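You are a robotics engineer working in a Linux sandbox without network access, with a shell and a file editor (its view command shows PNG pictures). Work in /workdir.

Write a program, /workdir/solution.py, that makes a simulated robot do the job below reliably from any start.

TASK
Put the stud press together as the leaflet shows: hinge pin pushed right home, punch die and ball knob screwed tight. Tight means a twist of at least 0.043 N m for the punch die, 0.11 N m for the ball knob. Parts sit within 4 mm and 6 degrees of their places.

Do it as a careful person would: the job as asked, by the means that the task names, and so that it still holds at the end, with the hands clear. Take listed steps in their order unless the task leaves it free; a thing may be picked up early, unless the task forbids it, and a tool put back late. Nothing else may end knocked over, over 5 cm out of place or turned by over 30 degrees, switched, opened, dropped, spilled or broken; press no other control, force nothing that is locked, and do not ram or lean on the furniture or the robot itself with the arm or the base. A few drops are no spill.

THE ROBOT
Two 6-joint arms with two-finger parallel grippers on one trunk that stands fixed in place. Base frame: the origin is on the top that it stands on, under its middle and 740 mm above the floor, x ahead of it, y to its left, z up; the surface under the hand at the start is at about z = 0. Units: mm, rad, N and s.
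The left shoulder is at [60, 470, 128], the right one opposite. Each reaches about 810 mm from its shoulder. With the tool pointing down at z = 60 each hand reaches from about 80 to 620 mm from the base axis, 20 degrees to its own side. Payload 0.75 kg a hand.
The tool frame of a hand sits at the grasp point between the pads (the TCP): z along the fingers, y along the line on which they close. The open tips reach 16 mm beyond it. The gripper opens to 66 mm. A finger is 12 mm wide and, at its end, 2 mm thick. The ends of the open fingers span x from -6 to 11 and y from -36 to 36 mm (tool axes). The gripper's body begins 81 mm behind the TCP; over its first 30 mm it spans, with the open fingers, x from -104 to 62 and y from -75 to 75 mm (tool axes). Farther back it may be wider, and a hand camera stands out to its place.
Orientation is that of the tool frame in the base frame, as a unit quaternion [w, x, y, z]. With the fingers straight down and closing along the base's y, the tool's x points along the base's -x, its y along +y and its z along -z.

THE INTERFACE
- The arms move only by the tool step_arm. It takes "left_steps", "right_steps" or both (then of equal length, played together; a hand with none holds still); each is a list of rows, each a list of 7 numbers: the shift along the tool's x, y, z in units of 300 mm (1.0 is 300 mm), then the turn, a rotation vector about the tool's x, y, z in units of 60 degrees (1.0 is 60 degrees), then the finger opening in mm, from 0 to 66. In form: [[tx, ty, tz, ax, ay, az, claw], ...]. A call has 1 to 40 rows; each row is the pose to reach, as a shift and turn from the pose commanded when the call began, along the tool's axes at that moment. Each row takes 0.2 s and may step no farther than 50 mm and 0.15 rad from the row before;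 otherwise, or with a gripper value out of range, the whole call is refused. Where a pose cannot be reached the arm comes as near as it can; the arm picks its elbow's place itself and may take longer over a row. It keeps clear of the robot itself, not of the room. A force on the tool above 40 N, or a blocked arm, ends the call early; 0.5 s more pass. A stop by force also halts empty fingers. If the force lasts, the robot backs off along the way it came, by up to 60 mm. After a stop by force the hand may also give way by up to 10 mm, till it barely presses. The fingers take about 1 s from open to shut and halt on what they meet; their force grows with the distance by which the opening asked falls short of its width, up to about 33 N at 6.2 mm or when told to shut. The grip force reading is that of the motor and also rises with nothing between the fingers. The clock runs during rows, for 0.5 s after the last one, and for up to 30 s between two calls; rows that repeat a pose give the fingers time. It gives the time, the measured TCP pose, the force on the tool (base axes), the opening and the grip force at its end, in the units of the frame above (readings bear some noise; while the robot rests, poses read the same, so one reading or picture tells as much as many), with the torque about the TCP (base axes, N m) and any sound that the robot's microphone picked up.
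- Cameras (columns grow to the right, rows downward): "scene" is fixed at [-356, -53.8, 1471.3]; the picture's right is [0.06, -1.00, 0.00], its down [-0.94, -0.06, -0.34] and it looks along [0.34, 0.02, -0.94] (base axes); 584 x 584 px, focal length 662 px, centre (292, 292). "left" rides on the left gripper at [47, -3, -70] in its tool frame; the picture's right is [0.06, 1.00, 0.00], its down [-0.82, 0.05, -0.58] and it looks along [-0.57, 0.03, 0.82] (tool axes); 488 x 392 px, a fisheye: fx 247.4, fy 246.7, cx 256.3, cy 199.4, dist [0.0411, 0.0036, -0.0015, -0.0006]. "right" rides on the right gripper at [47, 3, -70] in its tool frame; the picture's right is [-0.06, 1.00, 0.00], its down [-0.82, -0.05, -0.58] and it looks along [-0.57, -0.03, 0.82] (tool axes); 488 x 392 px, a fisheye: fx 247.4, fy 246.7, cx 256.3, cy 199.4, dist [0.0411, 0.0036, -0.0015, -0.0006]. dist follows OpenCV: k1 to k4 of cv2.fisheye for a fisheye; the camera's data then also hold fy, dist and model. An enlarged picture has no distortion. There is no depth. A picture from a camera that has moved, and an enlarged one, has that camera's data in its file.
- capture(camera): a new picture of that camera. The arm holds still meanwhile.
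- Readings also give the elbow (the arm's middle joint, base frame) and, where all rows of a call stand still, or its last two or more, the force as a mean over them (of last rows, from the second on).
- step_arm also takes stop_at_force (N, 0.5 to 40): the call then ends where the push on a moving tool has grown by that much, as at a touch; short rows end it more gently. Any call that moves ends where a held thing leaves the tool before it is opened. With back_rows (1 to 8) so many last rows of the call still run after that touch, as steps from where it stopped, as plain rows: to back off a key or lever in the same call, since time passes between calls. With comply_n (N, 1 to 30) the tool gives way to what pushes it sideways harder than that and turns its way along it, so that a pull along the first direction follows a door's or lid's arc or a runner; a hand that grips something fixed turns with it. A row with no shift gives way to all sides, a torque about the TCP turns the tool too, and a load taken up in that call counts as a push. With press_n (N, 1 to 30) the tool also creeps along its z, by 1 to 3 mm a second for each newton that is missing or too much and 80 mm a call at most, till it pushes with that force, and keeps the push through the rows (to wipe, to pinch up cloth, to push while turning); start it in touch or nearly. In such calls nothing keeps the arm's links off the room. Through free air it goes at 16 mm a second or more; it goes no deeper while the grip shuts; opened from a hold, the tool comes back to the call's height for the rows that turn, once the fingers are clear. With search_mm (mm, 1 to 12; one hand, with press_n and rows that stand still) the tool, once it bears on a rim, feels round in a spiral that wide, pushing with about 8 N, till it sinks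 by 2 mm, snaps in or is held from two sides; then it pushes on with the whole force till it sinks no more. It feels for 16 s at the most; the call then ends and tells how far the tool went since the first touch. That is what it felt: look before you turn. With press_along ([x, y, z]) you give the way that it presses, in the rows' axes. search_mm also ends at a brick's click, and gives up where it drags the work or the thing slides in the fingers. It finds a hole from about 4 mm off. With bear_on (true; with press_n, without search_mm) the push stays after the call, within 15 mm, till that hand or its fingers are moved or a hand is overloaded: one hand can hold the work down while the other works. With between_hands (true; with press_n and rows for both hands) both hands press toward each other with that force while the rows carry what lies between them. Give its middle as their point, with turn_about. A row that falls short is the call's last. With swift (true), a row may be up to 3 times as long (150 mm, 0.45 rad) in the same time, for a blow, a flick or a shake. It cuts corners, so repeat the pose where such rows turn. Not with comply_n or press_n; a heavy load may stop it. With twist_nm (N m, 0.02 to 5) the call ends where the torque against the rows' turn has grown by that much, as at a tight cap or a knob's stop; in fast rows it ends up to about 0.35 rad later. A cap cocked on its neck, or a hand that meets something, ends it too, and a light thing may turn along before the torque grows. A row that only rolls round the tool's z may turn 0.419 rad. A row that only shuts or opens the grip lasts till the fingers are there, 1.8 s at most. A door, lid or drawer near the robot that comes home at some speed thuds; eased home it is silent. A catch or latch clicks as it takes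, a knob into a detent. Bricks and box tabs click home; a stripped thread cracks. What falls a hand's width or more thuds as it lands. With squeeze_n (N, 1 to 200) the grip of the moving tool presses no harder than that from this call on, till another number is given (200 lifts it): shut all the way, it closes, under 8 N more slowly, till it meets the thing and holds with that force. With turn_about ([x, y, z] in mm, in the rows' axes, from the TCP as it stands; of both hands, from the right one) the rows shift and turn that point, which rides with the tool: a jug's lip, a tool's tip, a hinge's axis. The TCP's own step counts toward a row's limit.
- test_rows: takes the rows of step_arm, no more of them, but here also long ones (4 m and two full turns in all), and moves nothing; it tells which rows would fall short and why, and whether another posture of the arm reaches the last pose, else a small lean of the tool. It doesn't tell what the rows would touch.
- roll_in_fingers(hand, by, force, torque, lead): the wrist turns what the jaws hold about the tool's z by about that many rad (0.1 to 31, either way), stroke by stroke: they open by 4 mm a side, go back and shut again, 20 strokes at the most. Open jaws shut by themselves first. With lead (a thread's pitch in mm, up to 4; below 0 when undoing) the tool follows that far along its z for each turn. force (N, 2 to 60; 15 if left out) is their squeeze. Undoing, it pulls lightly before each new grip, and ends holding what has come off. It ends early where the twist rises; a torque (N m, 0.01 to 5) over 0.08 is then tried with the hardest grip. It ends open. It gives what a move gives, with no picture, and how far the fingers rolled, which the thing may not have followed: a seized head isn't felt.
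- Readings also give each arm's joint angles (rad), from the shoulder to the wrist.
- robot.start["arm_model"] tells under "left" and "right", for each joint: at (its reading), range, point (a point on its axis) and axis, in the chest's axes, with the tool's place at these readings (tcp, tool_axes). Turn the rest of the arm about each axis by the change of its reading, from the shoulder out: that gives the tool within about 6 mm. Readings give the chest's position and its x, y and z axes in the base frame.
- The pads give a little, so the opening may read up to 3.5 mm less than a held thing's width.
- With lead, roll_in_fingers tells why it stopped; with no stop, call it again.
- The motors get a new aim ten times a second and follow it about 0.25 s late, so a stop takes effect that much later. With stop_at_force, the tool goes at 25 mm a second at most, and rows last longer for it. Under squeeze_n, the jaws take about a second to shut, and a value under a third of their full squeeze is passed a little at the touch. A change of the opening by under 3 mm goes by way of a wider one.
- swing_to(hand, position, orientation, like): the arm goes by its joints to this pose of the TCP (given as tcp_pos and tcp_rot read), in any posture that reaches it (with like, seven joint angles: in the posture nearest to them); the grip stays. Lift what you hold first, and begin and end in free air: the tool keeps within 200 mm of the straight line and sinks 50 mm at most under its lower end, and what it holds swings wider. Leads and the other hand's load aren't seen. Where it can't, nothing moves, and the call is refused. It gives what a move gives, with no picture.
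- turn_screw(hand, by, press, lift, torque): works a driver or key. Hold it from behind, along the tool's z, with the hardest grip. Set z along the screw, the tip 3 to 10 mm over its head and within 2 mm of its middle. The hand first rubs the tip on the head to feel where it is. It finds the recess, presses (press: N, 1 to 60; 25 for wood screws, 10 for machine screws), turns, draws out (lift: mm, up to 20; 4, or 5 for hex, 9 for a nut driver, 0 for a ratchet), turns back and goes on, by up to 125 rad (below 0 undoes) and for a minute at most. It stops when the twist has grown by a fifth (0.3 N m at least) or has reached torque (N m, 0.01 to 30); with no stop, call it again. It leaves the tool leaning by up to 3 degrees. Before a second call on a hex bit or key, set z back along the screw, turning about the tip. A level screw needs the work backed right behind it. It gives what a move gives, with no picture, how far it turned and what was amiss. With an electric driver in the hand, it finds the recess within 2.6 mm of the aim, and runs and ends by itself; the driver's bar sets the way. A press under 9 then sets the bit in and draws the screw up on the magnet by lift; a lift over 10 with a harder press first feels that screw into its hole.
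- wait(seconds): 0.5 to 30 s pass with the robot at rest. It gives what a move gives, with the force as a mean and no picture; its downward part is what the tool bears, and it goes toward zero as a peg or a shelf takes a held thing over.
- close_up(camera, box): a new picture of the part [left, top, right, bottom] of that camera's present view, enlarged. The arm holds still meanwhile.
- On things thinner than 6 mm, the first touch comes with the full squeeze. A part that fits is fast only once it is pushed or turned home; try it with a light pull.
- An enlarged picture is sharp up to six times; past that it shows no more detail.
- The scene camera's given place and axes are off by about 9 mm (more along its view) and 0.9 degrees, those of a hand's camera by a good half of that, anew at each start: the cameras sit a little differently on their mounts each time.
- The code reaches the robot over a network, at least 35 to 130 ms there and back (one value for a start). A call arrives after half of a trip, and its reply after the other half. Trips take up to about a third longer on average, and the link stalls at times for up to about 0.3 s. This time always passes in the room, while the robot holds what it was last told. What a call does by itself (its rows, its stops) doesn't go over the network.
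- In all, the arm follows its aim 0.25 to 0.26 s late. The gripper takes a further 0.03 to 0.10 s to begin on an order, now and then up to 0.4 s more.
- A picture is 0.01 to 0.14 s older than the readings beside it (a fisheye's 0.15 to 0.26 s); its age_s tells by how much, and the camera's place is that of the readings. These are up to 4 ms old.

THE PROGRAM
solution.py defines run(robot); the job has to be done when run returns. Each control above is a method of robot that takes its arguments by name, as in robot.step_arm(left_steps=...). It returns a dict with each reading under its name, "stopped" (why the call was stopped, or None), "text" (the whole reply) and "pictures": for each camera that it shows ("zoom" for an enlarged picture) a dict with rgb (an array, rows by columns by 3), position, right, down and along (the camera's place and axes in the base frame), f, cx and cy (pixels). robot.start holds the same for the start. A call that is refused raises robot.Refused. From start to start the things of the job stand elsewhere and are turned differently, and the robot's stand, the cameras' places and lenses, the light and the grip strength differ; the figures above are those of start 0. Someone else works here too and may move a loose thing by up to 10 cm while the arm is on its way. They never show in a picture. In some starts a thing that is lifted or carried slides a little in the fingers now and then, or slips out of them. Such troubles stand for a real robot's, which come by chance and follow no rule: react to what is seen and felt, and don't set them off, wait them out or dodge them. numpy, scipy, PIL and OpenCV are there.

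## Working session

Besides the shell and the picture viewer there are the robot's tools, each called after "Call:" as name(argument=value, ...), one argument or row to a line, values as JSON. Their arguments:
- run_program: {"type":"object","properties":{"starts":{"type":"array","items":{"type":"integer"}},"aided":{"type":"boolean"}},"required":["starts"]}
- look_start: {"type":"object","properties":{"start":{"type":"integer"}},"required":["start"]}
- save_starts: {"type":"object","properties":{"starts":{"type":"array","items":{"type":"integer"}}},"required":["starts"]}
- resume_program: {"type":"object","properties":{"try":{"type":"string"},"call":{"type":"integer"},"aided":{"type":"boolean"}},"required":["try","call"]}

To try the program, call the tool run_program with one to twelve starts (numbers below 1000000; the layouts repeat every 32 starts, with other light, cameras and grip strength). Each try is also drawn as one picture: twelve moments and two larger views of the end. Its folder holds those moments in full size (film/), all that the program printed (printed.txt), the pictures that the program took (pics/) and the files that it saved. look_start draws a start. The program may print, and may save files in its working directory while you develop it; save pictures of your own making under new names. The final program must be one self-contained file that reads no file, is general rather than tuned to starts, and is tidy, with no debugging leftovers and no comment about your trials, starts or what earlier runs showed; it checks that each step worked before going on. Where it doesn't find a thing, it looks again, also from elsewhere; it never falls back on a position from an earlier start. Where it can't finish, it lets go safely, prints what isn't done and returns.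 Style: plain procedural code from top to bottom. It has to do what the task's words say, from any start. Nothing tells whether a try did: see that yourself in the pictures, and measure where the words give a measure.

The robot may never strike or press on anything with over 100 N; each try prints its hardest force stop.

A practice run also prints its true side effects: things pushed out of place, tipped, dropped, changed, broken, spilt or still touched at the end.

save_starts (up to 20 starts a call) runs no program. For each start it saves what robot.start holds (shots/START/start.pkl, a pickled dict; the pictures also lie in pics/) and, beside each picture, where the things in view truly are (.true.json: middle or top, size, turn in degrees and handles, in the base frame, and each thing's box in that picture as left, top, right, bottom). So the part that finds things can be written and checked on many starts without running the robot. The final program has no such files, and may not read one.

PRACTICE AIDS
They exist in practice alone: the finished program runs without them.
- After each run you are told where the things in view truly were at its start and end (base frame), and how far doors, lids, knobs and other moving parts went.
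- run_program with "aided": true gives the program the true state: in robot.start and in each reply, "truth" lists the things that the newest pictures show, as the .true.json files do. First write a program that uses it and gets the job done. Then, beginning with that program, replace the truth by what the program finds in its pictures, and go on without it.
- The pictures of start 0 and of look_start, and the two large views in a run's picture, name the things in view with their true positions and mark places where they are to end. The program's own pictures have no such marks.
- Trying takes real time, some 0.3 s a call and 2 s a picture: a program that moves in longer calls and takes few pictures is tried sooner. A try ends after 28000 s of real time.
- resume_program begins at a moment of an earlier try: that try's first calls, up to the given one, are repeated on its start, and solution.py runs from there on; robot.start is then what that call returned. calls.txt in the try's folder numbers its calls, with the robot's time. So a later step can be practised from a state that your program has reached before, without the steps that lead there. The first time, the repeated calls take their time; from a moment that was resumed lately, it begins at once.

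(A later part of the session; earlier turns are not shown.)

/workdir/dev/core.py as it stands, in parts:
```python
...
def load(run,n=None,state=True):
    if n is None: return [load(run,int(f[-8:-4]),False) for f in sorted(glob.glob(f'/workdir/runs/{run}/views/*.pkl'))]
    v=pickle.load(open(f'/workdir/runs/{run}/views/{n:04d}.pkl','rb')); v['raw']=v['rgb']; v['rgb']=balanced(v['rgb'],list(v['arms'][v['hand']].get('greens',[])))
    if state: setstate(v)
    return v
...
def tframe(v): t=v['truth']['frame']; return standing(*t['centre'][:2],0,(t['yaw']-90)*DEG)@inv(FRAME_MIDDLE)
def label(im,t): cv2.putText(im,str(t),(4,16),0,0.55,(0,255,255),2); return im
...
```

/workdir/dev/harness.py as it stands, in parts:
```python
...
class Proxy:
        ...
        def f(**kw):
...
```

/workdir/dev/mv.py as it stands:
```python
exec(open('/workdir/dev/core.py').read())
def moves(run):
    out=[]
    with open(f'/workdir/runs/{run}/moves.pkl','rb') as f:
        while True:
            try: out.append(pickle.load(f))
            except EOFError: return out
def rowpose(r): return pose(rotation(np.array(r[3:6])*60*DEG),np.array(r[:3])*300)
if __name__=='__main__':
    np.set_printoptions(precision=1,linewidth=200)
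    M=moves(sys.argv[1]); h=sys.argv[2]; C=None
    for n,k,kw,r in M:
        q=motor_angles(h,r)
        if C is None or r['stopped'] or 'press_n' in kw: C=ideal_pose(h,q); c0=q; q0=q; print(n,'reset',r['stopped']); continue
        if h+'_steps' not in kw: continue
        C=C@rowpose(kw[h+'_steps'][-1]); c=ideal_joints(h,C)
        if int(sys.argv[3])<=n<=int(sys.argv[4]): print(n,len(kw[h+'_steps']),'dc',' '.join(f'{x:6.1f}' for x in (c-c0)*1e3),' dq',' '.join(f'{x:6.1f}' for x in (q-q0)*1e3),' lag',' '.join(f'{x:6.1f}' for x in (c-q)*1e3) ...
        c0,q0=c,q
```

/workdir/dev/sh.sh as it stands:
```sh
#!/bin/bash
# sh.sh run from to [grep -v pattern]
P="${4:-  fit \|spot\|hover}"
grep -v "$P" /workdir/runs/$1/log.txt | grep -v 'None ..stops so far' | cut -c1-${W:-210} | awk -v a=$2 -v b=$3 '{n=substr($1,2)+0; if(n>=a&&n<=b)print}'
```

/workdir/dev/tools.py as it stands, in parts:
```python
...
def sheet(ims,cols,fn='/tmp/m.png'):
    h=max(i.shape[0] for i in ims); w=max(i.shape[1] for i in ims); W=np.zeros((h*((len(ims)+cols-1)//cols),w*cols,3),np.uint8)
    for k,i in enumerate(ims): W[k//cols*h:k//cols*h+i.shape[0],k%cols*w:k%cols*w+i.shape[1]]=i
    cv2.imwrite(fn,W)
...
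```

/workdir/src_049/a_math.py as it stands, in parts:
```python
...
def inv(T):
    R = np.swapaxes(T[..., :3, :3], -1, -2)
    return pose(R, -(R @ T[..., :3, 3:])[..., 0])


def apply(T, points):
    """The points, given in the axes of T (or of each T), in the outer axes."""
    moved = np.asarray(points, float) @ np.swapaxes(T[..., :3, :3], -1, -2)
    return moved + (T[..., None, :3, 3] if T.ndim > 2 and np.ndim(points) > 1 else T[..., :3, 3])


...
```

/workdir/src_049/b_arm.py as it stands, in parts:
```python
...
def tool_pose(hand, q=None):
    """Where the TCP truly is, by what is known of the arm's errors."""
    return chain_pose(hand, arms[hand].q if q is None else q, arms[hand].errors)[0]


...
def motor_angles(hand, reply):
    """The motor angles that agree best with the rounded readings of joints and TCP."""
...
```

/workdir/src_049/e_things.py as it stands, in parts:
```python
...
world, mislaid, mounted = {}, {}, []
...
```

```bash
cd /workdir && W=200 dev/sh.sh 049_start1 480 622 'spot\|fit frame' | sed 's/lag .*//' | cut -c1-110 | awk '{printf "%s\n",$0}' | grep -v 'fit lever' | head -120
```

```text
[484 1083s]        fit knob [482, 484] 0.91 moved [-0.6, 0.7, -1.0, -0.0, -0.0, 0.0]
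[484 1083s]   gauge knob aside 2.4 gap 16.6 tilt 1.7 
[489 1088s]   hover knob aside 1.0 gap 16.4 tilt 0.1 
[494 1097s]        fit knob [492, 494] 0.93 moved [-1.1, -2.0, 0.9, -0.0, 0.0, -0.0]
[494 1097s]   gauge knob aside 2.7 gap 18.6 tilt 1.4 
[498 1102s]   hover knob aside 0.1 gap 15.1 tilt 0.1 
[501 1107s]        fit knob [499, 501] 0.93 moved [-0.4, -0.9, -0.8, -0.0, 0.0, -0.0]
[501 1107s]   gauge knob aside 1.8 gap 15.7 tilt 0.0 
[504 1110s]   hover knob aside 0.4 gap 15.8 tilt 0.5 
[505 1111s]   hover knob aside 0.8 gap 15.9 tilt 0.6 
[510 1120s]        fit knob [508, 510] 0.88 moved [-0.4, -0.7, 1.1, -0.0, -0.0, -0.0]
[510 1120s]   gauge knob aside 3.8 gap 18.2 tilt 1.3 
[513 1124s]   hover knob aside 0.8 gap 15.4 tilt 0.0 
[516 1130s]        fit knob [514, 516] 0.88 moved [0.3, -0.6, -2.3, 0.0, 0.0, -0.0]
[516 1130s]   gauge knob aside 0.9 gap 15.0 tilt 0.2 
[517 1131s]   hover knob aside 0.4 gap 15.2 tilt 0.3 
[517 1131s]   hover knob aside 0.4 gap 15.2 tilt 0.3 
[523 1148s]        fit knob [520, 523] 0.85 moved [-1.2, 0.1, 0.9, -0.0, -0.0, -0.0]
[523 1148s]   gauge knob aside 6.4 gap 19.0 tilt 1.5 
[526 1152s]   hover knob aside 0.4 gap 15.0 tilt 0.5 
[529 1156s]        fit knob [527, 529] 0.98 moved [0.3, -0.4, -0.7, 0.0, 0.0, -0.0]
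[529 1156s]   gauge knob aside 0.6 gap 14.9 tilt 0.4 
[529 1156s]   hover knob aside 0.6 gap 14.9 tilt 0.4 
[533 1161s]   hover knob aside 0.7 gap 15.3 tilt 0.2 
[538 1169s]        fit knob [536, 538] 0.83 moved [1.4, -0.3, 2.0, 0.0, 0.1, 0.0]
[538 1169s]   gauge knob aside 2.8 gap 20.1 tilt 1.4 
[543 1175s]   hover knob aside 0.5 gap 15.2 tilt 0.5 
[546 1180s]        fit knob [544, 546] 0.84 moved [0.9, -0.2, -0.0, 0.0, 0.1, 0.0]
[546 1180s]   gauge knob aside 0.4 gap 15.3 tilt 0.4 
[546 1180s]   hover knob aside 0.4 gap 15.3 tilt 0.4 
[546 1180s]   hover knob aside 0.4 gap 15.3 tilt 0.4 
[551 1190s]        fit knob [549, 551] 0.83 moved [-1.2, 1.4, 0.6, 0.0, 0.1, 0.0]
[551 1190s]   gauge knob aside 5.0 gap 16.5 tilt 1.6 
[553 1192s]   hover knob aside 0.8 gap 15.5 tilt 0.3 
[556 1198s]        fit knob [554, 556] 0.87 moved [-0.6, 0.3, -1.2, 0.0, 0.1, 0.0]
[556 1198s]   gauge knob aside 0.6 gap 15.4 tilt 0.4 
[556 1198s]   hover knob aside 0.6 gap 15.4 tilt 0.4 
[558 1200s]   hover knob aside 2.0 gap 14.7 tilt 0.1 
[564 1214s]        fit knob [561, 564] 0.51 moved [2.1, 5.9, 0.0, -0.0, -0.0, 0.0]
[564 1214s]        fit knob [561, 564] 0.5 moved [2.1, 6.5, 0.5, -0.0, -0.1, 0.0]
[564 1214s]   gauge knob aside 5.3 gap 16.2 tilt 1.4 
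[569 1219s]   hover knob aside 1.1 gap 15.4 tilt 0.5 
[572 1226s]        fit knob [570, 572] 0.85 moved [-0.6, -1.6, 0.0, -0.0, 0.0, 0.0]
[572 1226s]   gauge knob aside 0.9 gap 17.4 tilt 0.7 
[576 1230s]   hover knob aside 0.5 gap 14.5 tilt 0.3 
[577 1231s]   hover knob aside 2.3 gap 14.8 tilt 0.2 
[582 1240s]        fit knob [580, 582] 0.97 moved [-0.4, -2.7, 0.3, -0.0, 0.0, -0.0]
[582 1240s]   gauge knob aside 5.9 gap 20.4 tilt 1.2 
[583 1241s]   hover knob aside 0.4 gap 15.2 tilt 0.2 
[586 1247s]        fit knob [584, 586] 0.93 moved [-0.4, -1.6, 0.5, -0.0, 0.0, -0.0]
[586 1247s]   gauge knob aside 0.9 gap 15.7 tilt 0.2 
[588 1249s]   hover knob aside 0.5 gap 14.8 tilt 0.5 
[590 1251s]   hover knob aside 1.8 gap 14.6 tilt 0.3 
[595 1260s]        fit knob [593, 595] 0.84 moved [-0.3, 0.6, -0.6, -0.0, 0.0, 0.0]
[595 1260s]   gauge knob aside 2.2 gap 16.2 tilt 1.3 
[600 1265s]   hover knob aside 1.1 gap 15.6 tilt 0.2 
[601 1266s]   hover knob aside 1.7 gap 15.5 tilt 0.1 
[606 1276s]        fit knob [604, 606] 0.54 moved [0.8, 3.3, -1.0, -0.0, -0.0, 0.0]
[606 1276s]        fit knob [604, 606] 0.6 moved [1.1, 3.9, -0.9, -0.2, -0.1, 0.2]
[606 1276s]   gauge knob aside 5.5 gap 15.6 tilt 1.2 
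[607 1277s]   hover knob aside 0.4 gap 15.4 tilt 0.3 
[610 1283s]        fit knob [608, 610] 0.75 moved [1.7, 0.6, 2.2, -0.0, -0.0, 0.0]
[610 1283s]   gauge knob aside 2.1 gap 17.1 tilt 0.3 
[613 1286s]   hover knob aside 0.3 gap 16.0 tilt 0.3 
[618 1291s]   hover knob aside 1.4 gap 15.8 tilt 0.1 
[622 1300s]        fit knob [620, 622] 0.85 moved [-0.2, -0.9, 0.0, -0.0, -0.0, 0.0]
[622 1300s]   gauge knob aside 1.0 gap 7.4 tilt 0.5 
[622 1300s]   gap_seen 7.39
[622 1300s]  thread_in knob aside 0.4 gap 6.8 tilt 0.5 
[622 1300s]  >> screw_home right 24 0.14 1.0 56
```

```bash
cd /workdir && cat > /tmp/a.py <<'E'
exec(open('/workdir/dev/core.py').read())
run='049_start1'; ims=[]
for n in (499,501,514,516,620,622):
    v=load(run,n); a=cv2.imread(f'runs/{run}/fits/{n:04d}_lever.jpg'); b=cv2.imread(f'runs/{run}/fits/{n:04d}_knob.jpg')
    ims.append(label(cv2.resize(cv2.addWeighted(a,.5,b,.5,0),None,fx=1.0,fy=1.0),n))
sheet(ims,3)
for n in sorted(int(f[-8:-4]) for f in glob.glob(f'runs/{run}/views/*.pkl')):
    if 470<n<625:
        v=load(run,n); F=tframe(v); t=v['truth']
        print(n,v['hand'],apply(inv(F),t['knob']['centre']).round(1),t['knob']['tilt'],t['knob']['yaw'],apply(inv(F),t['lever']['centre']).round(1),t['lever']['yaw'],t['lever']['tilt'])
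E
python3 /tmp/a.py; W=200 dev/sh.sh 049_start1 440 484 'spot\|fit frame' | cut -c1-180
```

```text
472 left [157.6  -7.1 275. ] 61 -27.0 [ 41.2  -5.3 229. ] 38.0 61
474 left [156.9  -7.8 275. ] 61 -28.0 [ 41.2  -5.3 229. ] 38.0 61
482 left [159.6  -4.8 277. ] 60 -28.0 [ 40.5  -4.6 229. ] 38.0 61
484 left [159.6  -4.8 278. ] 60 -28.0 [ 41.2  -5.3 229. ] 38.0 61
492 left [160.3  -5.5 277. ] 60 -27.0 [ 40.5  -4.6 229. ] 38.0 61
494 left [160.3  -5.5 278. ] 60 -27.0 [ 40.5  -4.6 229. ] 38.0 61
499 left [158.8  -4.2 274. ] 61 -26.0 [ 40.5  -4.6 229. ] 38.0 61
501 left [158.8  -4.2 275. ] 61 -27.0 [ 40.5  -4.6 229. ] 38.0 61
508 left [158.8  -4.2 277. ] 61 -26.0 [ 40.5  -4.6 229. ] 38.0 61
510 left [158.8  -4.2 278. ] 61 -26.0 [ 40.5  -4.6 229. ] 38.0 61
514 left [158.6  -1.3 274. ] 61 -26.0 [ 40.5  -4.6 229. ] 38.0 61
516 left [157.2  -1.4 276. ] 61 -25.0 [ 40.5  -4.6 229. ] 38.0 61
520 left [157.2  -1.4 281. ] 62 -25.0 [ 40.5  -4.6 229. ] 38.0 61
523 left [158.6  -1.3 283. ] 61 -25.0 [ 40.5  -4.6 229. ] 38.0 61
527 left [157.9  -0.7 276. ] 61 -25.0 [ 40.5  -4.6 229. ] 38.0 61
529 left [157.9  -0.7 276. ] 61 -24.0 [ 40.5  -4.6 229. ] 38.0 61
536 left [159.3  -0.6 278. ] 61 -26.0 [ 40.5  -4.6 229. ] 38.0 61
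538 left [159.3  -0.6 279. ] 61 -25.0 [ 40.5  -4.6 229. ] 38.0 61
544 left [155.9  -3.  274. ] 60 -26.0 [ 40.5  -4.6 229. ] 38.0 61
546 left [155.9  -3.  274. ] 60 -26.0 [ 40.5  -4.6 229. ] 38.0 61
549 left [155.9  -3.  277. ] 61 -25.0 [ 40.5  -4.6 229. ] 38.0 61
551 left [155.9  -3.  279. ] 61 -25.0 [ 40.5  -4.6 229. ] 38.0 61
554 left [157.3  -2.9 275. ] 61 -24.0 [ 40.5  -4.6 229. ] 38.0 61
556 left [157.9  -2.1 276. ] 61 -24.0 [ 40.5  -4.6 229. ] 38.0 61
561 left [159.6  -4.8 278. ] 60 -24.0 [ 40.5  -4.6 229. ] 39.0 61
564 left [160.2  -4.1 279. ] 60 -24.0 [ 40.5  -4.6 229. ] 39.0 61
570 left [161.8  -6.8 275. ] 61 -23.0 [ 40.5  -4.6 229. ] 39.0 61
572 left [161.8  -6.8 277. ] 61 -23.0 [ 40.5  -4.6 229. ] 39.0 61
580 left [160.3  -5.5 281. ] 61 -22.0 [ 40.5  -4.6 229. ] 39.0 61
582 left [161.   -4.7 282. ] 61 -22.0 [ 40.5  -4.6 229. ] 39.0 61
584 left [158.8  -4.2 275. ] 61 -22.0 [ 40.5  -4.6 229. ] 39.0 61
586 left [158.8  -4.2 274. ] 61 -22.0 [ 40.5  -4.6 229. ] 39.0 61
593 left [158.1  -4.9 276. ] 61 -21.0 [ 39.7  -4.  229. ] 39.0 61
595 left [158.9  -5.6 276. ] 61 -21.0 [ 39.7  -4.  229. ] 39.0 61
604 left [158.1  -4.9 279. ] 61 -20.0 [ 40.4  -3.2 229. ] 39.0 61
606 left [158.1  -4.9 281. ] 61 -20.0 [ 40.4  -3.2 229. ] 39.0 61
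608 left [161.1  -6.1 275. ] 61 -20.0 [ 40.4  -3.2 229. ] 39.0 61
610 left [161.7  -5.4 275. ] 61 -20.0 [ 40.4  -3.2 229. ] 39.0 61
620 left [152.7  -8.1 270. ] 61 -20.0 [ 40.4  -3.2 229. ] 38.0 61
622 left [152.7  -8.1 270. ] 61 -20.0 [ 40.4  -3.2 229. ] 39.0 61
[441 988s]  >> locate pin
[445 996s]        fit pin [443, 445] 0.77 moved [0.7, -0.8, -0.0, 0.0, 0.2, 0.7]
[445 996s]   inspect ['pin', True, [[193.3, 13.2, 198.2], 'z', [0.77, 0.64, -0.0], 'aside 1.0 gap 0.1 tilt 0.7', 'TRUE [194.0, 16.0, 199.0] in frame [-53.1, 5.1, 199.0] yaw 130.0 t
[445 996s] CHECKPOINT pin call 445 real 1513 cpu 89
[445 996s] >> locate knob
[450 1007s]       fit knob [448, 450] 0.88 moved [-0.8, -1.3, -0.7, 0.0, -0.0, -0.0]
[450 1007s]  find_hole None
[450 1007s]  find_hole None
[450 1007s]  look_closely ['knob', True, [[-16.6, -104.4, 14.4], 'z', [-0.0, -0.0, 1.0], '', 'TRUE [-14.0, -104.0, 16.0] in frame [-99.0, -230.6, 16.0] yaw 12.0 tilt 0']]
[450 1007s] >> fit_knob
[450 1007s]  choose_grasp ['knob', 16.43, [0.0, 50, 'tool z', [0.0, 0.0, -1.0]]]
[450 1007s]  >> take right knob
[453 1018s]        fit knob [453] 0.79 moved [1.1, 1.2, -0.1, -0.0, 0.0, 0.0]
[458 1025s]  take [30.1, 22.3]
[463 1044s]       fit knob [463] 0.99 moved [4.4, -0.5, 0.2, 0.0, 0.0, -0.0]
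[463 1044s]  find_hole [0.18, 0.93, 0.33]
[463 1044s]  show_hole 0.54
[463 1044s]  >> bring right 40
[466 1055s]  >> thread_in right 11.3 8 [[314.2, -143.9, 263.7], 45]
[469 1060s]        fit lever [467] 0.63 moved [-3.5, -1.9, 0.7, -0.1, -0.1, -0.2]
[469 1060s]        fit lever [469] 0.44 moved [-5.5, -5.4, 1.6, 0.0, -0.1, -0.2]
[469 1060s]        fit knob [467, 469] 0.9 moved [3.2, -0.9, -3.0, -0.0, 0.1, 0.0]
[469 1060s]   gauge knob aside 3.2 gap 22.6 tilt 0.2 lag [-0.2  1.2 -1. ] fingers 30.1
[471 1062s]   hover knob aside 0.4 gap 15.8 tilt 0.1 lag [ 0.4 -0.2 -0.1] fingers 30.1
[474 1068s]        fit lever [472] 0.43 moved [-5.3, -5.6, 1.4, 0.0, -0.1, -0.2]
[474 1068s]        fit lever [474] 0.61 moved [-2.7, -0.8, 0.6, -0.1, -0.1, -0.1]
[474 1068s]        fit knob [472, 474] 0.98 moved [-1.5, 0.3, 0.3, -0.0, -0.0, 0.0]
[474 1068s]   gauge knob aside 2.1 gap 14.5 tilt 0.1 lag [ 0.7  0.6 -0.1] fingers 29.8
[479 1073s]   hover knob aside 0.3 gap 14.3 tilt 0.3 lag [ 0.   0.2 -0.2] fingers 29.8
[484 1083s]        fit lever [482] 0.62 moved [-2.5, -1.0, 0.6, -0.1, -0.1, -0.1]
[484 1083s]        fit lever [484] 0.35 moved [-5.2, -4.1, 2.5, 0.0, -0.1, -0.2]
[484 1083s]        fit knob [482, 484] 0.91 moved [-0.6, 0.7, -1.0, -0.0, -0.0, 0.0]
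[484 1083s]   gauge knob aside 2.4 gap 16.6 tilt 1.7 lag [-0.3 -0.1 -2.7] fingers 29.8
```

View /tmp/m.png

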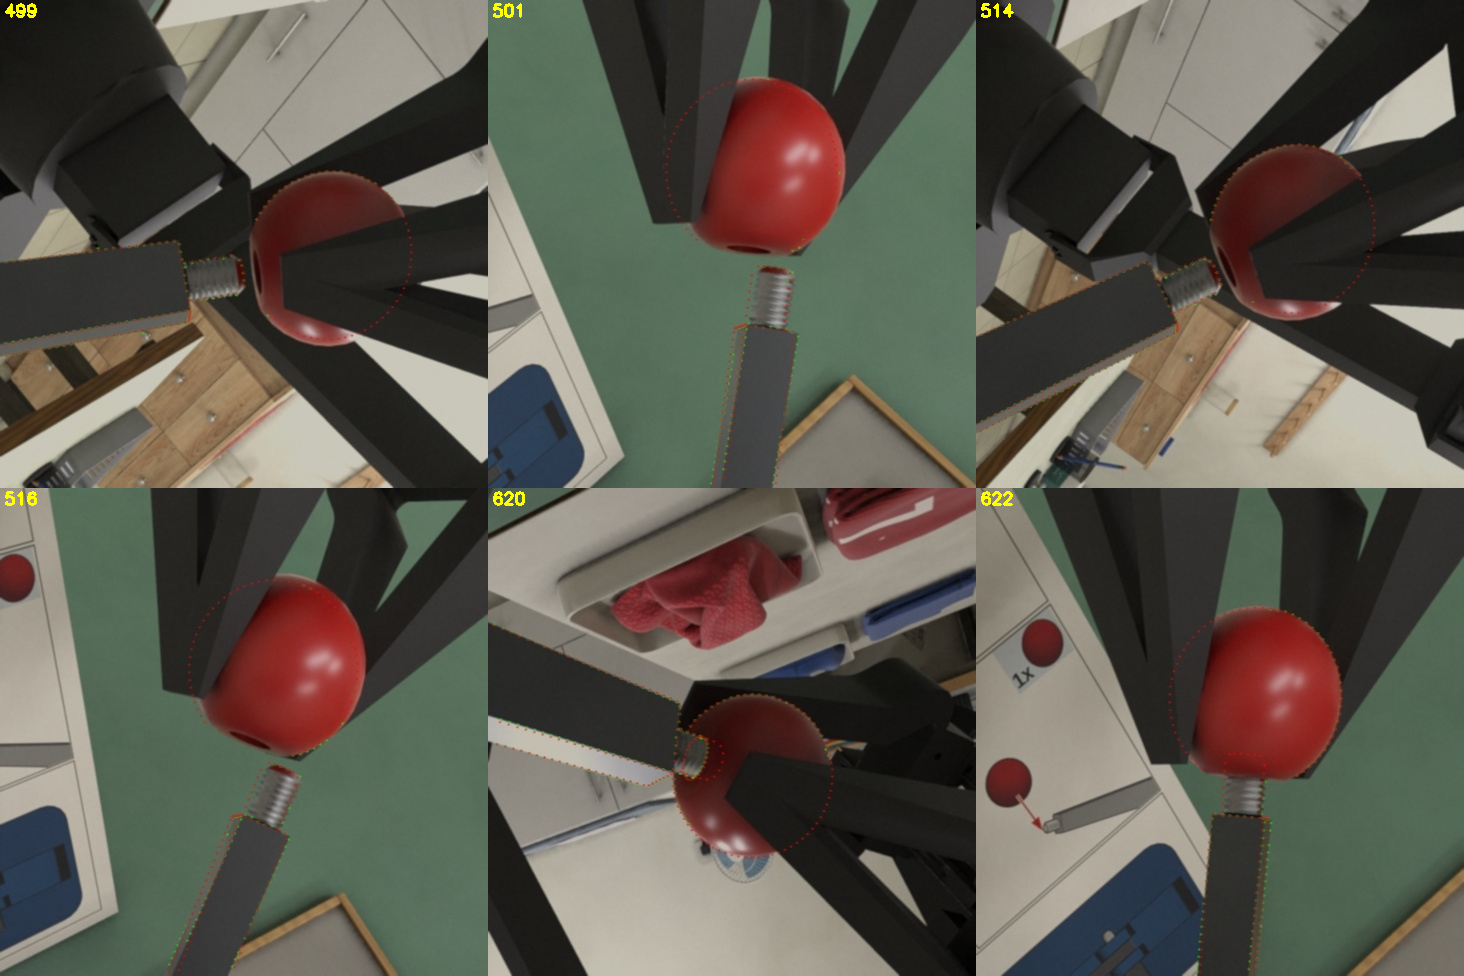

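```bash
cd /workdir && W=170 dev/sh.sh 049_start2 256 345 'spot' | sed 's/lag .*//' | cut -c1-110 | head -120
```

```text
[256 610s]  >> bring left 108
[259 626s]  >> thread_in left 87.7 4.5 [[255.0, -28.0, 193.7], 50]
[261 626s]        fit frame [260] 0.72 moved [0.2, 2.4, 0.8, 0.0, -0.4, 0.2]
[261 626s]        fit frame [261] 0.65 moved [-0.3, -1.4, -0.3, -0.1, 0.2, 0.5]
[261 626s]        fit ram [260, 261] 0.84 moved [-4.3, 2.7, -0.1, 2.4, 2.7, 0.5]
[261 626s]   gauge ram aside 6.3 gap 108.3 tilt 3.8 
[261 626s]        fit spring [260, 261] 0.62 moved [0.3, -1.7, -0.0, -0.1, 0.0, 0.0]
[266 632s]   hover ram aside 4.9 gap 98.1 tilt 3.5 
[268 632s]        fit frame [267] 0.63 moved [0.5, 1.5, -0.6, 0.2, 0.2, -0.0]
[268 632s]        fit frame [268] 0.64 moved [-0.1, -1.2, 0.0, -0.1, 0.2, 0.5]
[268 632s]        fit ram [267, 268] 0.84 moved [-1.0, 1.0, -0.7, 0.3, 0.1, -0.1]
[268 632s]   gauge ram aside 3.7 gap 97.4 tilt 3.9 
[268 632s]        fit spring [267, 268] 0.61 moved [-0.7, 1.0, -0.1, 0.0, 0.0, -0.0]
[273 638s]   hover ram aside 3.5 gap 98.3 tilt 3.9 
[275 638s]        fit frame [274] 0.71 moved [0.4, 1.2, -2.2, 0.0, 0.0, 0.0]
[275 638s]        fit frame [275] 0.6 moved [-0.3, -1.5, -0.3, -0.1, 0.2, 0.5]
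[275 638s]        fit ram [274, 275] 0.83 moved [0.7, -0.6, 1.2, 0.3, 0.1, -0.1]
[275 638s]   gauge ram aside 4.4 gap 99.4 tilt 4.3 
[275 638s]        fit spring [274, 275] 0.55 moved [-0.2, -0.9, -0.2, 0.1, -0.1, 0.0]
[280 643s]   hover ram aside 2.9 gap 97.4 tilt 4.6 
[284 647s]        fit frame [283] 0.74 moved [-0.9, 1.9, 0.8, 0.0, -0.2, 0.1]
[284 647s]        fit frame [284] 0.62 moved [0.2, -1.2, -0.3, -0.0, 0.2, 0.5]
[284 647s]        fit ram [283, 284] 0.84 moved [0.2, 0.5, -1.1, -0.4, -0.1, 0.1]
[284 647s]   gauge ram aside 5.3 gap 90.3 tilt 0.7 
[284 647s]        fit spring [283, 284] 0.63 moved [0.7, 0.0, 0.0, -0.1, 0.0, 0.0]
[289 653s]   hover ram aside 2.5 gap 91.9 tilt 0.2 
[291 653s]        fit frame [290] 0.7 moved [-0.6, 2.0, 0.6, 0.0, -0.2, 0.1]
[291 653s]        fit frame [291] 0.66 moved [0.0, -1.1, -0.2, -0.1, 0.2, 0.6]
[291 653s]        fit ram [290, 291] 0.88 moved [0.4, -0.8, 0.1, -0.4, -0.2, 0.1]
[291 653s]   gauge ram aside 3.3 gap 92.0 tilt 0.6 
[291 653s]        fit spring [290, 291] 0.61 moved [0.1, -0.1, -0.1, -0.0, -0.1, -0.0]
[296 659s]   hover ram aside 1.5 gap 90.3 tilt 0.4 
[300 662s]        fit frame [299] 0.73 moved [-0.8, 2.0, 1.0, 0.1, -0.0, 0.1]
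[300 662s]        fit frame [300] 0.67 moved [-0.1, -1.4, -0.2, -0.1, 0.2, 0.5]
[300 662s]        fit ram [299, 300] 0.88 moved [-0.0, 0.0, -0.4, 0.0, -0.1, -0.0]
[300 662s]   gauge ram aside 3.3 gap 92.1 tilt 0.4 
[300 662s]        fit spring [299, 300] 0.59 moved [0.2, -0.0, -0.1, -0.0, -0.0, 0.0]
[301 664s]   hover ram aside 2.0 gap 91.3 tilt 0.2 
[306 669s]   hover ram aside 1.9 gap 90.9 tilt 0.2 
[310 672s]        fit frame [309] 0.76 moved [-0.4, 2.2, 1.0, 0.1, -0.2, 0.1]
[310 672s]        fit frame [310] 0.68 moved [-0.4, -1.2, -0.3, -0.1, 0.2, 0.5]
[310 672s]        fit ram [309, 310] 0.86 moved [-0.2, 0.3, 0.3, 0.0, 0.1, 0.1]
[310 672s]   gauge ram aside 2.1 gap 92.2 tilt 0.2 
[310 672s]        fit spring [309, 310] 0.57 moved [-0.0, 0.0, 0.1, 0.0, 0.0, -0.0]
[310 672s]   hover ram aside 2.1 gap 92.2 tilt 0.2 
[315 677s]   hover ram aside 2.5 gap 89.9 tilt 0.5 
[319 680s]        fit frame [318] 0.61 moved [-0.6, 2.1, 1.1, 0.1, -0.1, 0.1]
[319 680s]        fit frame [319] 0.66 moved [-0.2, -1.2, -0.3, -0.1, 0.2, 0.6]
[319 680s]        fit ram [318, 319] 0.87 moved [0.1, -0.1, 0.0, -0.2, -0.2, 0.0]
[319 680s]   gauge ram aside 4.1 gap 93.6 tilt 0.6 
[319 680s]        fit spring [318, 319] 0.63 moved [0.8, 0.1, -0.1, 0.0, -0.1, -0.0]
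[324 686s]   hover ram aside 3.0 gap 91.5 tilt 0.4 
[329 691s]   hover ram aside 2.5 gap 90.9 tilt 0.2 
[333 694s]        fit frame [332] 0.63 moved [-0.3, 2.0, 0.0, 0.2, -0.1, 0.0]
[333 694s]        fit frame [333] 0.63 moved [-0.3, -1.2, -0.4, -0.1, 0.2, 0.6]
[333 694s]        fit ram [332, 333] 0.85 moved [-0.2, 0.1, 0.3, 0.2, 0.1, -0.0]
[333 694s]   gauge ram aside 0.9 gap 94.2 tilt 0.4 
[333 694s]        fit spring [332, 333] 0.6 moved [-0.1, 0.2, -0.2, 0.1, -0.1, -0.0]
[337 699s]   hover ram aside 1.5 gap 90.9 tilt 0.1 
[341 703s]   hover ram aside 2.1 gap 90.9 tilt 0.2 
[345 706s]        fit frame [344] 0.75 moved [-0.7, 2.3, 0.6, 0.2, -0.0, 0.1]
[345 706s]        fit frame [345] 0.65 moved [-0.2, -1.3, -0.3, -0.1, 0.2, 0.6]
[345 706s]        fit ram [344, 345] 0.89 moved [-0.0, -0.1, -0.5, 0.1, 0.0, -0.0]
[345 706s]   gauge ram aside 1.9 gap 92.6 tilt 0.2 
[345 706s]        fit spring [344, 345] 0.57 moved [0.2, 0.1, 0.2, -0.0, 0.0, 0.0]
```

```bash
cd /workdir && W=170 dev/sh.sh 049_start6 385 448 'spot' | sed 's/fingers.*//' | cut -c1-110 | sed -n '/thread_in left 38/,$p' | head -70;  W=170 dev/sh.sh 049_start9 330 420 'spot' | sed 's/fingers.*//' | cut -c1-110 | sed -n '/thread_in left 38/,/let_go/p' | head -70
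```

```text
[333 761s]  >> thread_in left 38.6 9 [[172.7, 27.7, 198.3], 48]
[334 761s]        fit frame [334] 0.5 moved [-3.0, 2.8, -2.5, -0.1, -0.1, 0.0]
[334 761s]        fit pin [334] 0.83 moved [-1.6, 0.3, 4.1, -2.9, 2.7, -1.5]
[334 761s]   gauge pin aside 4.1 gap 54.0 tilt 4.4 lag [-1.2  0.2  0.1] 
[339 766s]   hover pin aside 1.3 gap 44.5 tilt 5.1 lag [ 0.1 -0.2 -0.8] 
[340 766s]        fit frame [340] 0.7 moved [0.0, -2.1, 0.4, -0.1, -0.1, 0.0]
[340 766s]        fit pin [340] 0.77 moved [0.3, 2.7, 1.8, 0.5, -0.5, 0.3]
[340 766s]   gauge pin aside 3.3 gap 47.5 tilt 1.5 lag [ 0.1 -0.2 -0.8] 
[342 769s]   hover pin aside 0.7 gap 42.3 tilt 0.2 lag [0.6 0.3 0.1] 
[343 769s]        fit frame [343] 0.72 moved [-0.6, -1.1, -0.6, 0.1, -0.1, -0.1]
[343 769s]        fit pin [343] 0.78 moved [0.4, 2.6, 3.9, -0.7, 0.6, -0.5]
[343 769s]   gauge pin aside 2.0 gap 42.4 tilt 1.7 lag [0.6 0.3 0.1] 
[348 774s]   hover pin aside 0.4 gap 42.7 tilt 1.3 lag [-0.2  0.4  0.1] 
[351 778s]        fit frame [351] 0.88 moved [1.0, -0.1, 1.5, 0.0, -0.0, -0.0]
[351 778s]        fit pin [351] 0.78 moved [-1.5, -0.7, -1.4, 0.1, -0.1, 0.0]
[351 778s]   gauge pin aside 7.2 gap 40.8 tilt 2.0 lag [ 0.3 -0.7 -1. ] 
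[356 783s]   hover pin aside 1.4 gap 42.8 tilt 0.4 lag [ 1.2 -0.2 -0.4] 
[357 783s]        fit frame [357] 0.82 moved [-0.1, -1.4, 1.5, 0.0, -0.1, 0.0]
[357 783s]        fit pin [357] 0.83 moved [0.0, 2.9, 2.5, -1.1, 1.0, -0.6]
[357 783s]   gauge pin aside 4.9 gap 46.5 tilt 1.6 lag [ 1.2 -0.2 -0.4] 
[362 789s]   hover pin aside 1.2 gap 43.5 tilt 2.0 lag [-0.7  0.2 -1.2] 
[363 789s]        fit frame [363] 0.71 moved [0.2, -1.9, -0.5, 0.1, -0.0, -0.0]
[363 789s]        fit pin [363] 0.77 moved [-0.2, 2.4, 2.2, 0.4, -0.4, 0.3]
[363 789s]   gauge pin aside 1.1 gap 43.0 tilt 0.4 lag [-0.7  0.2 -1.2] 
[365 791s]   hover pin aside 0.4 gap 41.9 tilt 0.2 lag [-0.1  0.6 -0.2] 
[368 795s]        fit frame [368] 0.62 moved [-0.7, -1.4, -1.1, -0.0, -0.0, 0.0]
[368 795s]        fit pin [368] 0.74 moved [0.6, -0.0, 1.2, 0.2, -0.2, 0.2]
[368 795s]        fit pin [368] 0.81 moved [-0.0, 3.5, 5.6, -1.2, 1.1, -1.1]
[368 795s]   gauge pin aside 7.3 gap 43.1 tilt 1.2 lag [-0.2 -0.7  0.1] 
[373 800s]   hover pin aside 1.0 gap 44.0 tilt 0.7 lag [ 0.5 -1.3  0.6] 
[374 800s]        fit frame [374] 0.82 moved [0.7, -0.3, 1.1, -0.1, -0.1, 0.0]
[374 800s]        fit pin [374] 0.77 moved [-0.9, 0.7, 1.9, -0.6, 0.5, -0.2]
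[374 800s]   gauge pin aside 1.7 gap 43.5 tilt 0.6 lag [ 0.5 -1.3  0.6] 
[375 802s]   hover pin aside 0.8 gap 42.8 tilt 0.5 lag [-0.6  0.2  0.1] 
[376 803s]   hover pin aside 1.6 gap 42.1 tilt 0.3 lag [ 0.5  0.6 -0. ] 
[379 807s]        fit frame [379] 0.66 moved [-0.3, -1.2, -0.7, -0.1, -0.1, 0.0]
[379 807s]        fit pin [379] 0.82 moved [0.0, -0.2, 1.4, -0.3, 0.3, -0.0]
[379 807s]   gauge pin aside 4.7 gap 43.4 tilt 1.1 lag [ 0.1  0.3 -0.3] 
[384 812s]   hover pin aside 0.4 gap 43.0 tilt 0.1 lag [-0.  -0.3 -0.4] 
[385 812s]        fit frame [385] 0.79 moved [0.5, -2.0, -0.3, -0.0, -0.1, -0.0]
[385 812s]        fit pin [385] 0.81 moved [-0.7, -0.1, -0.6, 0.3, -0.2, 0.2]
[385 812s]   gauge pin aside 1.8 gap 42.5 tilt 0.8 lag [-0.  -0.3 -0.4] 
[386 813s]   hover pin aside 0.3 gap 43.1 tilt 0.3 lag [ 0.2 -0.8 -0.5] 
[388 815s]   hover pin aside 1.8 gap 42.6 tilt 0.1 lag [ 0.   0.3 -0.4] 
[389 817s]  thread_in pin aside 1.6 gap 31.5 tilt 0.4 lag [-1.2 -1.9  2.5] 
[390 824s]  work_pin_in pin aside 4.5 gap 18.9 tilt 1.6 lag [-3.7 -2.4 -1.7] 
[391 832s]  work_pin_in pin aside 2.0 gap 8.7 tilt 1.6 lag [-5.  -4.9  0.5] 
[392 839s]  work_pin_in pin aside 1.6 gap -0.4 tilt 1.2 lag [-5.3 -5.9  0.6] 
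[392 839s]  >> let_go left
```

```bash
cd /workdir && cat > /tmp/a.py <<'E'
__name__='x'; exec(open('/workdir/dev/mv.py').read())
for run,a,b in (('049_start2',256,300),('049_start9',330,356)):
    for n,k,kw,r in moves(run):
        if a<=n<=b and 'left_steps' in kw: print(n,len(kw['left_steps']),motor_angles('left',r).round(2),r['left_tcp_pos'],r['left_contact_force'])
E
python3 /tmp/a.py; W=170 dev/sh.sh 049_start6 330 448 'spot' | sed 's/fingers.*//' | cut -c1-110 | sed -n '/thread_in left 38/,/let_go/p' | head -70
```

```text
256 7 [-1.45 -0.13  2.15 -0.47  0.8   0.96] [37.1, 105.1, 126.2] [1.0, -1.7, -6.2]
257 40 [-0.24 -0.17  1.43 -0.5   0.96  0.66] [474.3, 284.8, 424.5] [-7.0, 1.5, -8.3]
258 12 [-1.27  0.31  0.99  0.2   1.41 -0.4 ] [249.5, -15.0, 296.9] [-2.6, 10.7, -7.3]
262 2 [-1.28  0.34  0.99  0.24  1.4  -0.41] [254.8, -20.5, 287.7] [-2.3, 10.7, -6.5]
263 2 [-1.28  0.34  0.99  0.24  1.39 -0.41] [254.5, -22.7, 287.6] [-2.1, 4.6, -2.8]
264 2 [-1.28  0.34  0.99  0.25  1.4  -0.41] [256.0, -21.7, 286.1] [0.2, -1.5, 0.5]
265 2 [-1.28  0.34  0.99  0.24  1.4  -0.4 ] [254.9, -20.7, 284.7] [3.5, -13.7, 3.8]
266 2 [-1.28  0.34  0.98  0.24  1.4  -0.41] [254.9, -21.9, 287.0] [0.0, -2.9, -3.0]
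269 2 [-1.28  0.34  0.98  0.25  1.4  -0.42] [255.1, -21.3, 288.0] [2.1, -4.3, -3.5]
270 2 [-1.28  0.34  0.98  0.25  1.4  -0.42] [255.0, -21.2, 288.3] [1.8, -3.7, -2.4]
271 2 [-1.29  0.34  0.98  0.25  1.4  -0.42] [254.4, -21.9, 287.3] [-2.6, 10.0, -6.7]
272 2 [-1.29  0.34  0.98  0.25  1.4  -0.41] [254.9, -22.2, 285.9] [-0.3, 3.4, -3.3]
273 2 [-1.28  0.34  0.98  0.25  1.41 -0.42] [255.2, -22.0, 287.9] [2.1, -2.3, -5.2]
276 2 [-1.28  0.34  0.98  0.25  1.4  -0.43] [256.1, -22.4, 289.1] [-0.7, 3.9, -2.6]
277 2 [-1.29  0.35  0.98  0.26  1.41 -0.43] [255.9, -21.3, 285.8] [0.7, -1.0, 2.1]
278 2 [-1.28  0.34  0.98  0.25  1.41 -0.42] [254.9, -21.4, 286.8] [0.8, -0.8, -4.9]
279 2 [-1.29  0.34  0.98  0.25  1.4  -0.43] [253.0, -22.9, 288.0] [-1.7, 6.1, -3.7]
280 2 [-1.29  0.34  0.98  0.26  1.41 -0.43] [253.7, -21.3, 286.0] [-0.2, 2.9, -0.8]
281 9 [-1.3   0.23  1.2   0.28  1.21 -0.5 ] [248.4, -15.1, 276.8] [2.7, -10.4, 4.6]
282 5 [-1.3   0.24  1.18  0.28  1.24 -0.5 ] [248.3, -15.5, 279.3] [-1.9, 9.3, -6.3]
285 2 [-1.3   0.24  1.18  0.29  1.24 -0.49] [249.8, -13.7, 282.4] [2.5, -11.4, 1.9]
286 2 [-1.3   0.24  1.19  0.29  1.24 -0.49] [249.9, -12.1, 278.0] [0.9, -1.2, 1.6]
287 2 [-1.29  0.24  1.19  0.28  1.23 -0.49] [252.8, -12.6, 278.3] [-2.1, 6.4, -3.7]
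288 2 [-1.29  0.25  1.16  0.28  1.26 -0.48] [252.0, -13.5, 280.7] [-3.4, 10.1, -6.2]
289 2 [-1.29  0.25  1.16  0.28  1.25 -0.48] [252.0, -14.4, 280.9] [-1.0, 6.9, -3.9]
292 2 [-1.29  0.25  1.16  0.27  1.26 -0.48] [251.3, -14.3, 280.6] [-1.8, 6.0, -5.0]
293 2 [-1.29  0.25  1.16  0.27  1.26 -0.48] [251.1, -13.2, 280.3] [-4.0, 7.5, -5.9]
294 2 [-1.29  0.25  1.16  0.27  1.27 -0.47] [251.2, -13.3, 280.4] [-3.0, 7.5, -5.9]
295 2 [-1.29  0.25  1.16  0.28  1.26 -0.48] [252.5, -14.6, 281.7] [-0.4, 3.3, -2.9]
296 2 [-1.29  0.25  1.16  0.27  1.27 -0.47] [250.3, -13.0, 279.3] [-2.9, 4.6, -3.1]
297 4 [-1.29  0.25  1.18  0.28  1.24 -0.48] [252.2, -14.2, 275.0] [3.4, -10.1, 3.1]
298 4 [-1.29  0.26  1.14  0.28  1.27 -0.48] [252.9, -14.9, 281.5] [-3.1, 8.7, -5.9]
332 40 [-1.17 -0.02  1.73 -0.16  1.05  0.72] [201.9, 68.8, 201.7] [-1.6, 7.7, -3.8]
333 12 [-1.24 -0.01  1.7   0.03  1.04  1.14] [207.1, 61.7, 208.1] [-1.5, 5.8, -2.6]
335 2 [-1.26  0.01  1.69  0.04  1.03  1.14] [201.1, 54.2, 202.7] [-2.0, 7.2, -3.1]
336 2 [-1.26  0.01  1.69  0.04  1.03  1.15] [200.3, 53.7, 203.3] [-0.2, 0.5, -4.1]
337 2 [-1.26  0.01  1.69  0.04  1.03  1.15] [200.9, 52.9, 204.7] [2.9, -4.6, 0.3]
338 2 [-1.26  0.01  1.7   0.03  1.03  1.15] [200.2, 55.3, 202.1] [2.0, -8.3, 1.9]
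339 2 [-1.26  0.01  1.7   0.03  1.03  1.15] [200.8, 54.6, 203.4] [-2.0, 3.1, -2.7]
341 2 [-1.26  0.01  1.69  0.02  1.02  1.14] [198.9, 50.7, 205.2] [-1.3, 7.7, -3.4]
342 2 [-1.27  0.01  1.68  0.04  1.04  1.11] [197.0, 51.2, 205.9] [-1.5, 6.6, -4.4]
344 2 [-1.27  0.02  1.69  0.04  1.03  1.1 ] [199.1, 51.1, 204.7] [0.3, -1.8, 3.2]
345 2 [-1.27  0.02  1.69  0.05  1.03  1.11] [197.7, 52.5, 201.7] [2.1, -3.4, 3.1]
346 2 [-1.27  0.01  1.69  0.05  1.03  1.11] [198.0, 51.8, 205.3] [0.9, -0.1, -4.4]
347 2 [-1.27  0.02  1.69  0.04  1.03  1.1 ] [196.9, 50.4, 205.1] [-0.9, 5.9, -2.1]
348 2 [-1.27  0.02  1.69  0.05  1.03  1.1 ] [197.3, 51.1, 203.8] [1.5, -1.1, 2.9]
349 7 [-1.29  0.03  1.66  0.09  1.06  1.05] [196.7, 48.1, 203.5] [1.5, 11.7, -3.8]
350 6 [-1.29  0.03  1.67  0.09  1.05  1.06] [199.1, 51.2, 204.7] [1.4, -9.1, 1.4]
352 2 [-1.28  0.01  1.67  0.08  1.06  1.06] [197.1, 55.0, 210.3] [1.5, -6.7, 0.0]
353 2 [-1.28  0.01  1.67  0.08  1.06  1.06] [197.8, 54.5, 211.6] [-3.3, 6.5, -3.3]
354 2 [-1.28  0.01  1.67  0.09  1.06  1.06] [198.8, 53.4, 210.7] [1.2, 0.3, 2.2]
355 2 [-1.29  0.    1.68  0.09  1.06  1.06] [197.2, 55.6, 210.4] [2.2, -9.1, 2.0]
356 2 [-1.27  0.    1.68  0.05  1.05  1.11] [198.5, 55.3, 209.8] [0.2, -5.7, 2.2]
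[373 863s]  >> thread_in left 38.6 9 [[204.1, 21.9, 198.3], 48]
[374 863s]        fit frame [374] 0.81 moved [-1.6, -2.2, -1.1, -0.0, 0.1, -0.0]
[374 863s]        fit pin [374] 0.78 moved [2.8, 1.5, -4.0, 3.8, -4.4, 3.1]
[374 863s]   gauge pin aside 4.2 gap 57.6 tilt 6.6 lag [0.5 0.6 0.3] 
[379 869s]   hover pin aside 1.3 gap 42.5 tilt 5.0 lag [-1.1 -2.5 -0.2] 
[380 869s]        fit frame [380] 0.86 moved [-0.7, -0.2, -0.4, -0.1, 0.2, -0.2]
[380 869s]        fit pin [380] 0.8 moved [1.0, -1.6, -2.9, 2.4, -2.6, 2.1]
[380 869s]   gauge pin aside 0.8 gap 39.2 tilt 2.9 lag [-1.1 -2.5 -0.2] 
[385 874s]   hover pin aside 1.0 gap 39.4 tilt 2.4 lag [ 0.3  1.5 -0.1] 
[386 874s]        fit frame [386] 0.82 moved [-0.2, -0.2, -0.1, -0.1, 0.1, -0.2]
[386 874s]        fit pin [386] 0.86 moved [1.9, -2.2, -4.7, 3.9, -4.4, 3.8]
[386 874s]   gauge pin aside 1.9 gap 39.7 tilt 5.3 lag [ 0.3  1.5 -0.1] 
[391 880s]   hover pin aside 4.7 gap 40.1 tilt 5.2 lag [ 0.9 -0.8  0.7] 
[394 884s]        fit frame [394] 0.73 moved [0.5, 0.3, -0.0, 0.1, -0.1, -0.1]
[394 884s]        fit pin [394] 0.86 moved [1.2, -1.9, -4.5, 3.3, -3.8, 2.8]
[394 884s]   gauge pin aside 7.9 gap 40.3 tilt 0.3 lag [2.8 3.3 4.7] 
[399 889s]   hover pin aside 0.7 gap 41.7 tilt 0.4 lag [-0.3  0.6  0.6] 
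[400 889s]        fit frame [400] 0.79 moved [0.1, -0.5, -0.3, -0.2, 0.1, -0.2]
[400 889s]        fit pin [400] 0.75 moved [0.5, -2.3, -4.5, 3.1, -3.6, 2.6]
[400 889s]   gauge pin aside 0.9 gap 40.9 tilt 0.7 lag [-0.3  0.6  0.6] 
[403 893s]   hover pin aside 0.5 gap 42.8 tilt 0.2 lag [0.  0.  0.4] 
[406 897s]        fit frame [406] 0.8 moved [0.1, -0.2, -0.4, -0.2, 0.1, -0.2]
[406 897s]        fit pin [406] 0.82 moved [2.3, -3.3, -7.0, 5.7, -6.4, 4.8]
[406 897s]   gauge pin aside 5.6 gap 43.9 tilt 4.9 lag [1.1 0.3 0.5] 
[411 902s]   hover pin aside 3.9 gap 40.0 tilt 4.6 lag [ 1.2 -0.2  0.7] 
[412 902s]        fit frame [412] 0.85 moved [0.2, -0.5, 0.0, -0.2, 0.0, -0.2]
[412 902s]        fit pin [412] 0.89 moved [2.1, -3.2, -7.5, 5.7, -6.3, 4.6]
[412 902s]   gauge pin aside 4.2 gap 39.9 tilt 4.4 lag [ 1.2 -0.2  0.7] 
[417 908s]   hover pin aside 2.6 gap 40.4 tilt 4.4 lag [ 0.2  0.  -0.1] 
[418 908s]        fit frame [418] 0.86 moved [-0.3, -0.6, -0.0, -0.2, 0.2, -0.2]
[418 908s]        fit pin [418] 0.86 moved [2.4, -3.1, -7.5, 5.8, -6.4, 4.7]
[418 908s]   gauge pin aside 2.6 gap 40.7 tilt 4.6 lag [ 0.2  0.  -0.1] 
[423 913s]   hover pin aside 2.4 gap 39.2 tilt 4.4 lag [ 0.2  1.  -0.5] 
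[428 918s]   hover pin aside 2.5 gap 39.8 tilt 4.4 lag [ 0.6  0.3 -1.2] 
[431 922s]        fit frame [431] 0.66 moved [0.3, -0.1, -0.6, -0.0, 0.1, -0.1]
[431 922s]        fit pin [431] 0.87 moved [0.3, -1.4, -3.6, 3.1, -3.7, 2.3]
[431 922s]   gauge pin aside 1.0 gap 43.6 tilt 4.0 lag [0.8 0.1 1.3] 
[436 928s]   hover pin aside 1.5 gap 40.7 tilt 0.4 lag [ 0.2  1.9 -1.3] 
[437 928s]        fit frame [437] 0.81 moved [0.8, -0.1, -0.6, -0.0, 0.1, -0.0]
[437 928s]        fit pin [437] 0.92 moved [0.3, -1.6, -4.0, 3.4, -4.0, 2.5]
[437 928s]   gauge pin aside 1.1 gap 40.3 tilt 0.3 lag [ 0.2  1.9 -1.3] 
[442 933s]   hover pin aside 0.4 gap 42.4 tilt 0.3 lag [0.2 0.5 0.6] 
[445 936s]   hover pin aside 1.0 gap 42.8 tilt 0.2 lag [-0.3  0.1  0.4] 
[446 938s]  thread_in pin aside 1.5 gap 28.4 tilt 0.3 lag [0.2 1.1 0.4] 
[447 945s]  work_pin_in pin aside 5.5 gap 12.8 tilt 1.8 lag [-1.4 -0.9 -1.5] 
[448 952s]  work_pin_in pin aside 4.3 gap 1.4 tilt 1.2 lag [-2.3 -5.  -1.1] 
[448 952s]  >> let_go left
```

```bash
cd /workdir && cat > /tmp/a.py <<'E'
__name__='x'; exec(open('/workdir/dev/mv.py').read())
run='049_start13'
for n,k,kw,r in moves(run):
    if 347<=n<=358 and 'left_steps' in kw: print(n,len(kw['left_steps']),kw['left_steps'][-1][6],r['left_tcp_pos'],r['left_contact_force'],r['left_finger_gap'])
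ims=[cv2.imread(f'runs/{run}/fits/{n:04d}_pin.jpg') for n in (345,347,349,370,372)]
sheet(ims,3)
v=load(run,349); print(tool_pose('left').round(2)); print(world['pin'].round(2)); print(v['truth']['pin'])
E
python3 /tmp/a.py; W=200 dev/sh.sh 049_start13 382 430 'hover\|  fit '
```

```text
348 18 29.6 [287.1, 157.1, 74.3] [-6.7, 7.5, -0.2] 29.4
350 4 29.6 [272.7, 159.3, 43.6] [1.4, -1.6, 2.7] 29.4
351 2 29.6 [271.1, 161.5, 42.2] [1.3, -2.2, 1.3] 29.4
352 2 29.6 [271.3, 160.6, 41.6] [1.4, -1.0, 0.6] 29.4
353 2 29.6 [271.1, 160.5, 41.6] [1.1, -0.1, 2.2] 29.4
354 2 29.6 [268.2, 161.7, 37.5] [6.4, -7.8, -2.0] 29.4
355 2 29.6 [268.4, 162.2, 37.4] [5.8, -6.0, -1.9] 29.4
356 2 0.0 [268.3, 162.6, 37.5] [3.9, -5.9, -1.8] 0.0
357 3 29.6 [268.3, 162.9, 37.5] [5.7, -6.9, -1.6] 29.9
358 6 29.6 [290.3, 152.7, 72.6] [-6.4, 6.3, 0.2] 29.9
[[  0.77  -0.37  -0.52 288.97]
 [ -0.29  -0.93   0.24 159.69]
 [ -0.57  -0.03  -0.82  71.15]
 [  0.     0.     0.     1.  ]]
[[  0.1   -0.92   0.37 244.31]
 [ -0.01   0.37   0.93 127.65]
 [ -1.    -0.09   0.03  14.33]
 [  0.     0.     0.     1.  ]]
{'name': 'hinge pin', 'centre': [254.0, 151.0, 14.0], 'size': [16.0, 16.0, 56.0], 'yaw': 158.0, 'tilt': 90, 'foot_top_z': [4.0, 24.0]}
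[382 877s]    still_there ['die tray', True]
[382 877s]    still_there ['lever tray', True]
[382 877s]    still_there ['lever', True]
[382 877s]    still_there ['knob', True]
[382 877s]    spot ('pin', [(0.15, 0.64, [259.0, 160.0, 15.0]), (0.07, 0.44, [226.0, 144.0, 15.0])])
[386 888s]    look_closely ['pin', True, [[259.2, 161.1, 15.7], 'z', [0.18, 0.98, 0.03], '', 'TRUE [257.0, 158.0, 14.0] in frame [-124.5, 153.2, 14.0] yaw 170.0 tilt 90']]
[387 892s]  choose_grasp ['pin', inf, '']
[387 892s]  >> restage pin
[387 892s]   >> take left pin
[397 910s]   take [16.9, 31.8]
[398 912s]   >> put_down left
[401 920s]    >> let_go left
[404 924s]   >> locate pin
[408 930s]    look_closely ['pin', True, [[345.6, 393.6, 7.8], 'z', [-0.99, 0.02, 0.13], '', 'TRUE [346.0, 392.0, 7.0] in frame [-238.8, 375.9, 7.0] yaw -91.0 tilt 84']]
[408 930s]  choose_grasp ['pin', 28.25, [10.0, 28.7, 'tool z', [-0.5, 0.1, -0.9]]]
[408 930s]  choose_grasp ['lever', 1.21, [0.0, 36, 'tool z', [0.0, -0.0, -1.0]]]
[409 937s]  >> take right lever
[416 946s]  take [18.5, 31.7]
[417 948s]  >> slot_lever right
[417 948s]   >> bring right 50
[426 969s]   gauge lever aside 2.5 gap 26.1 tilt 2.4 lag [ 0.9 -0.6 -1.1] fingers 18.5
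```

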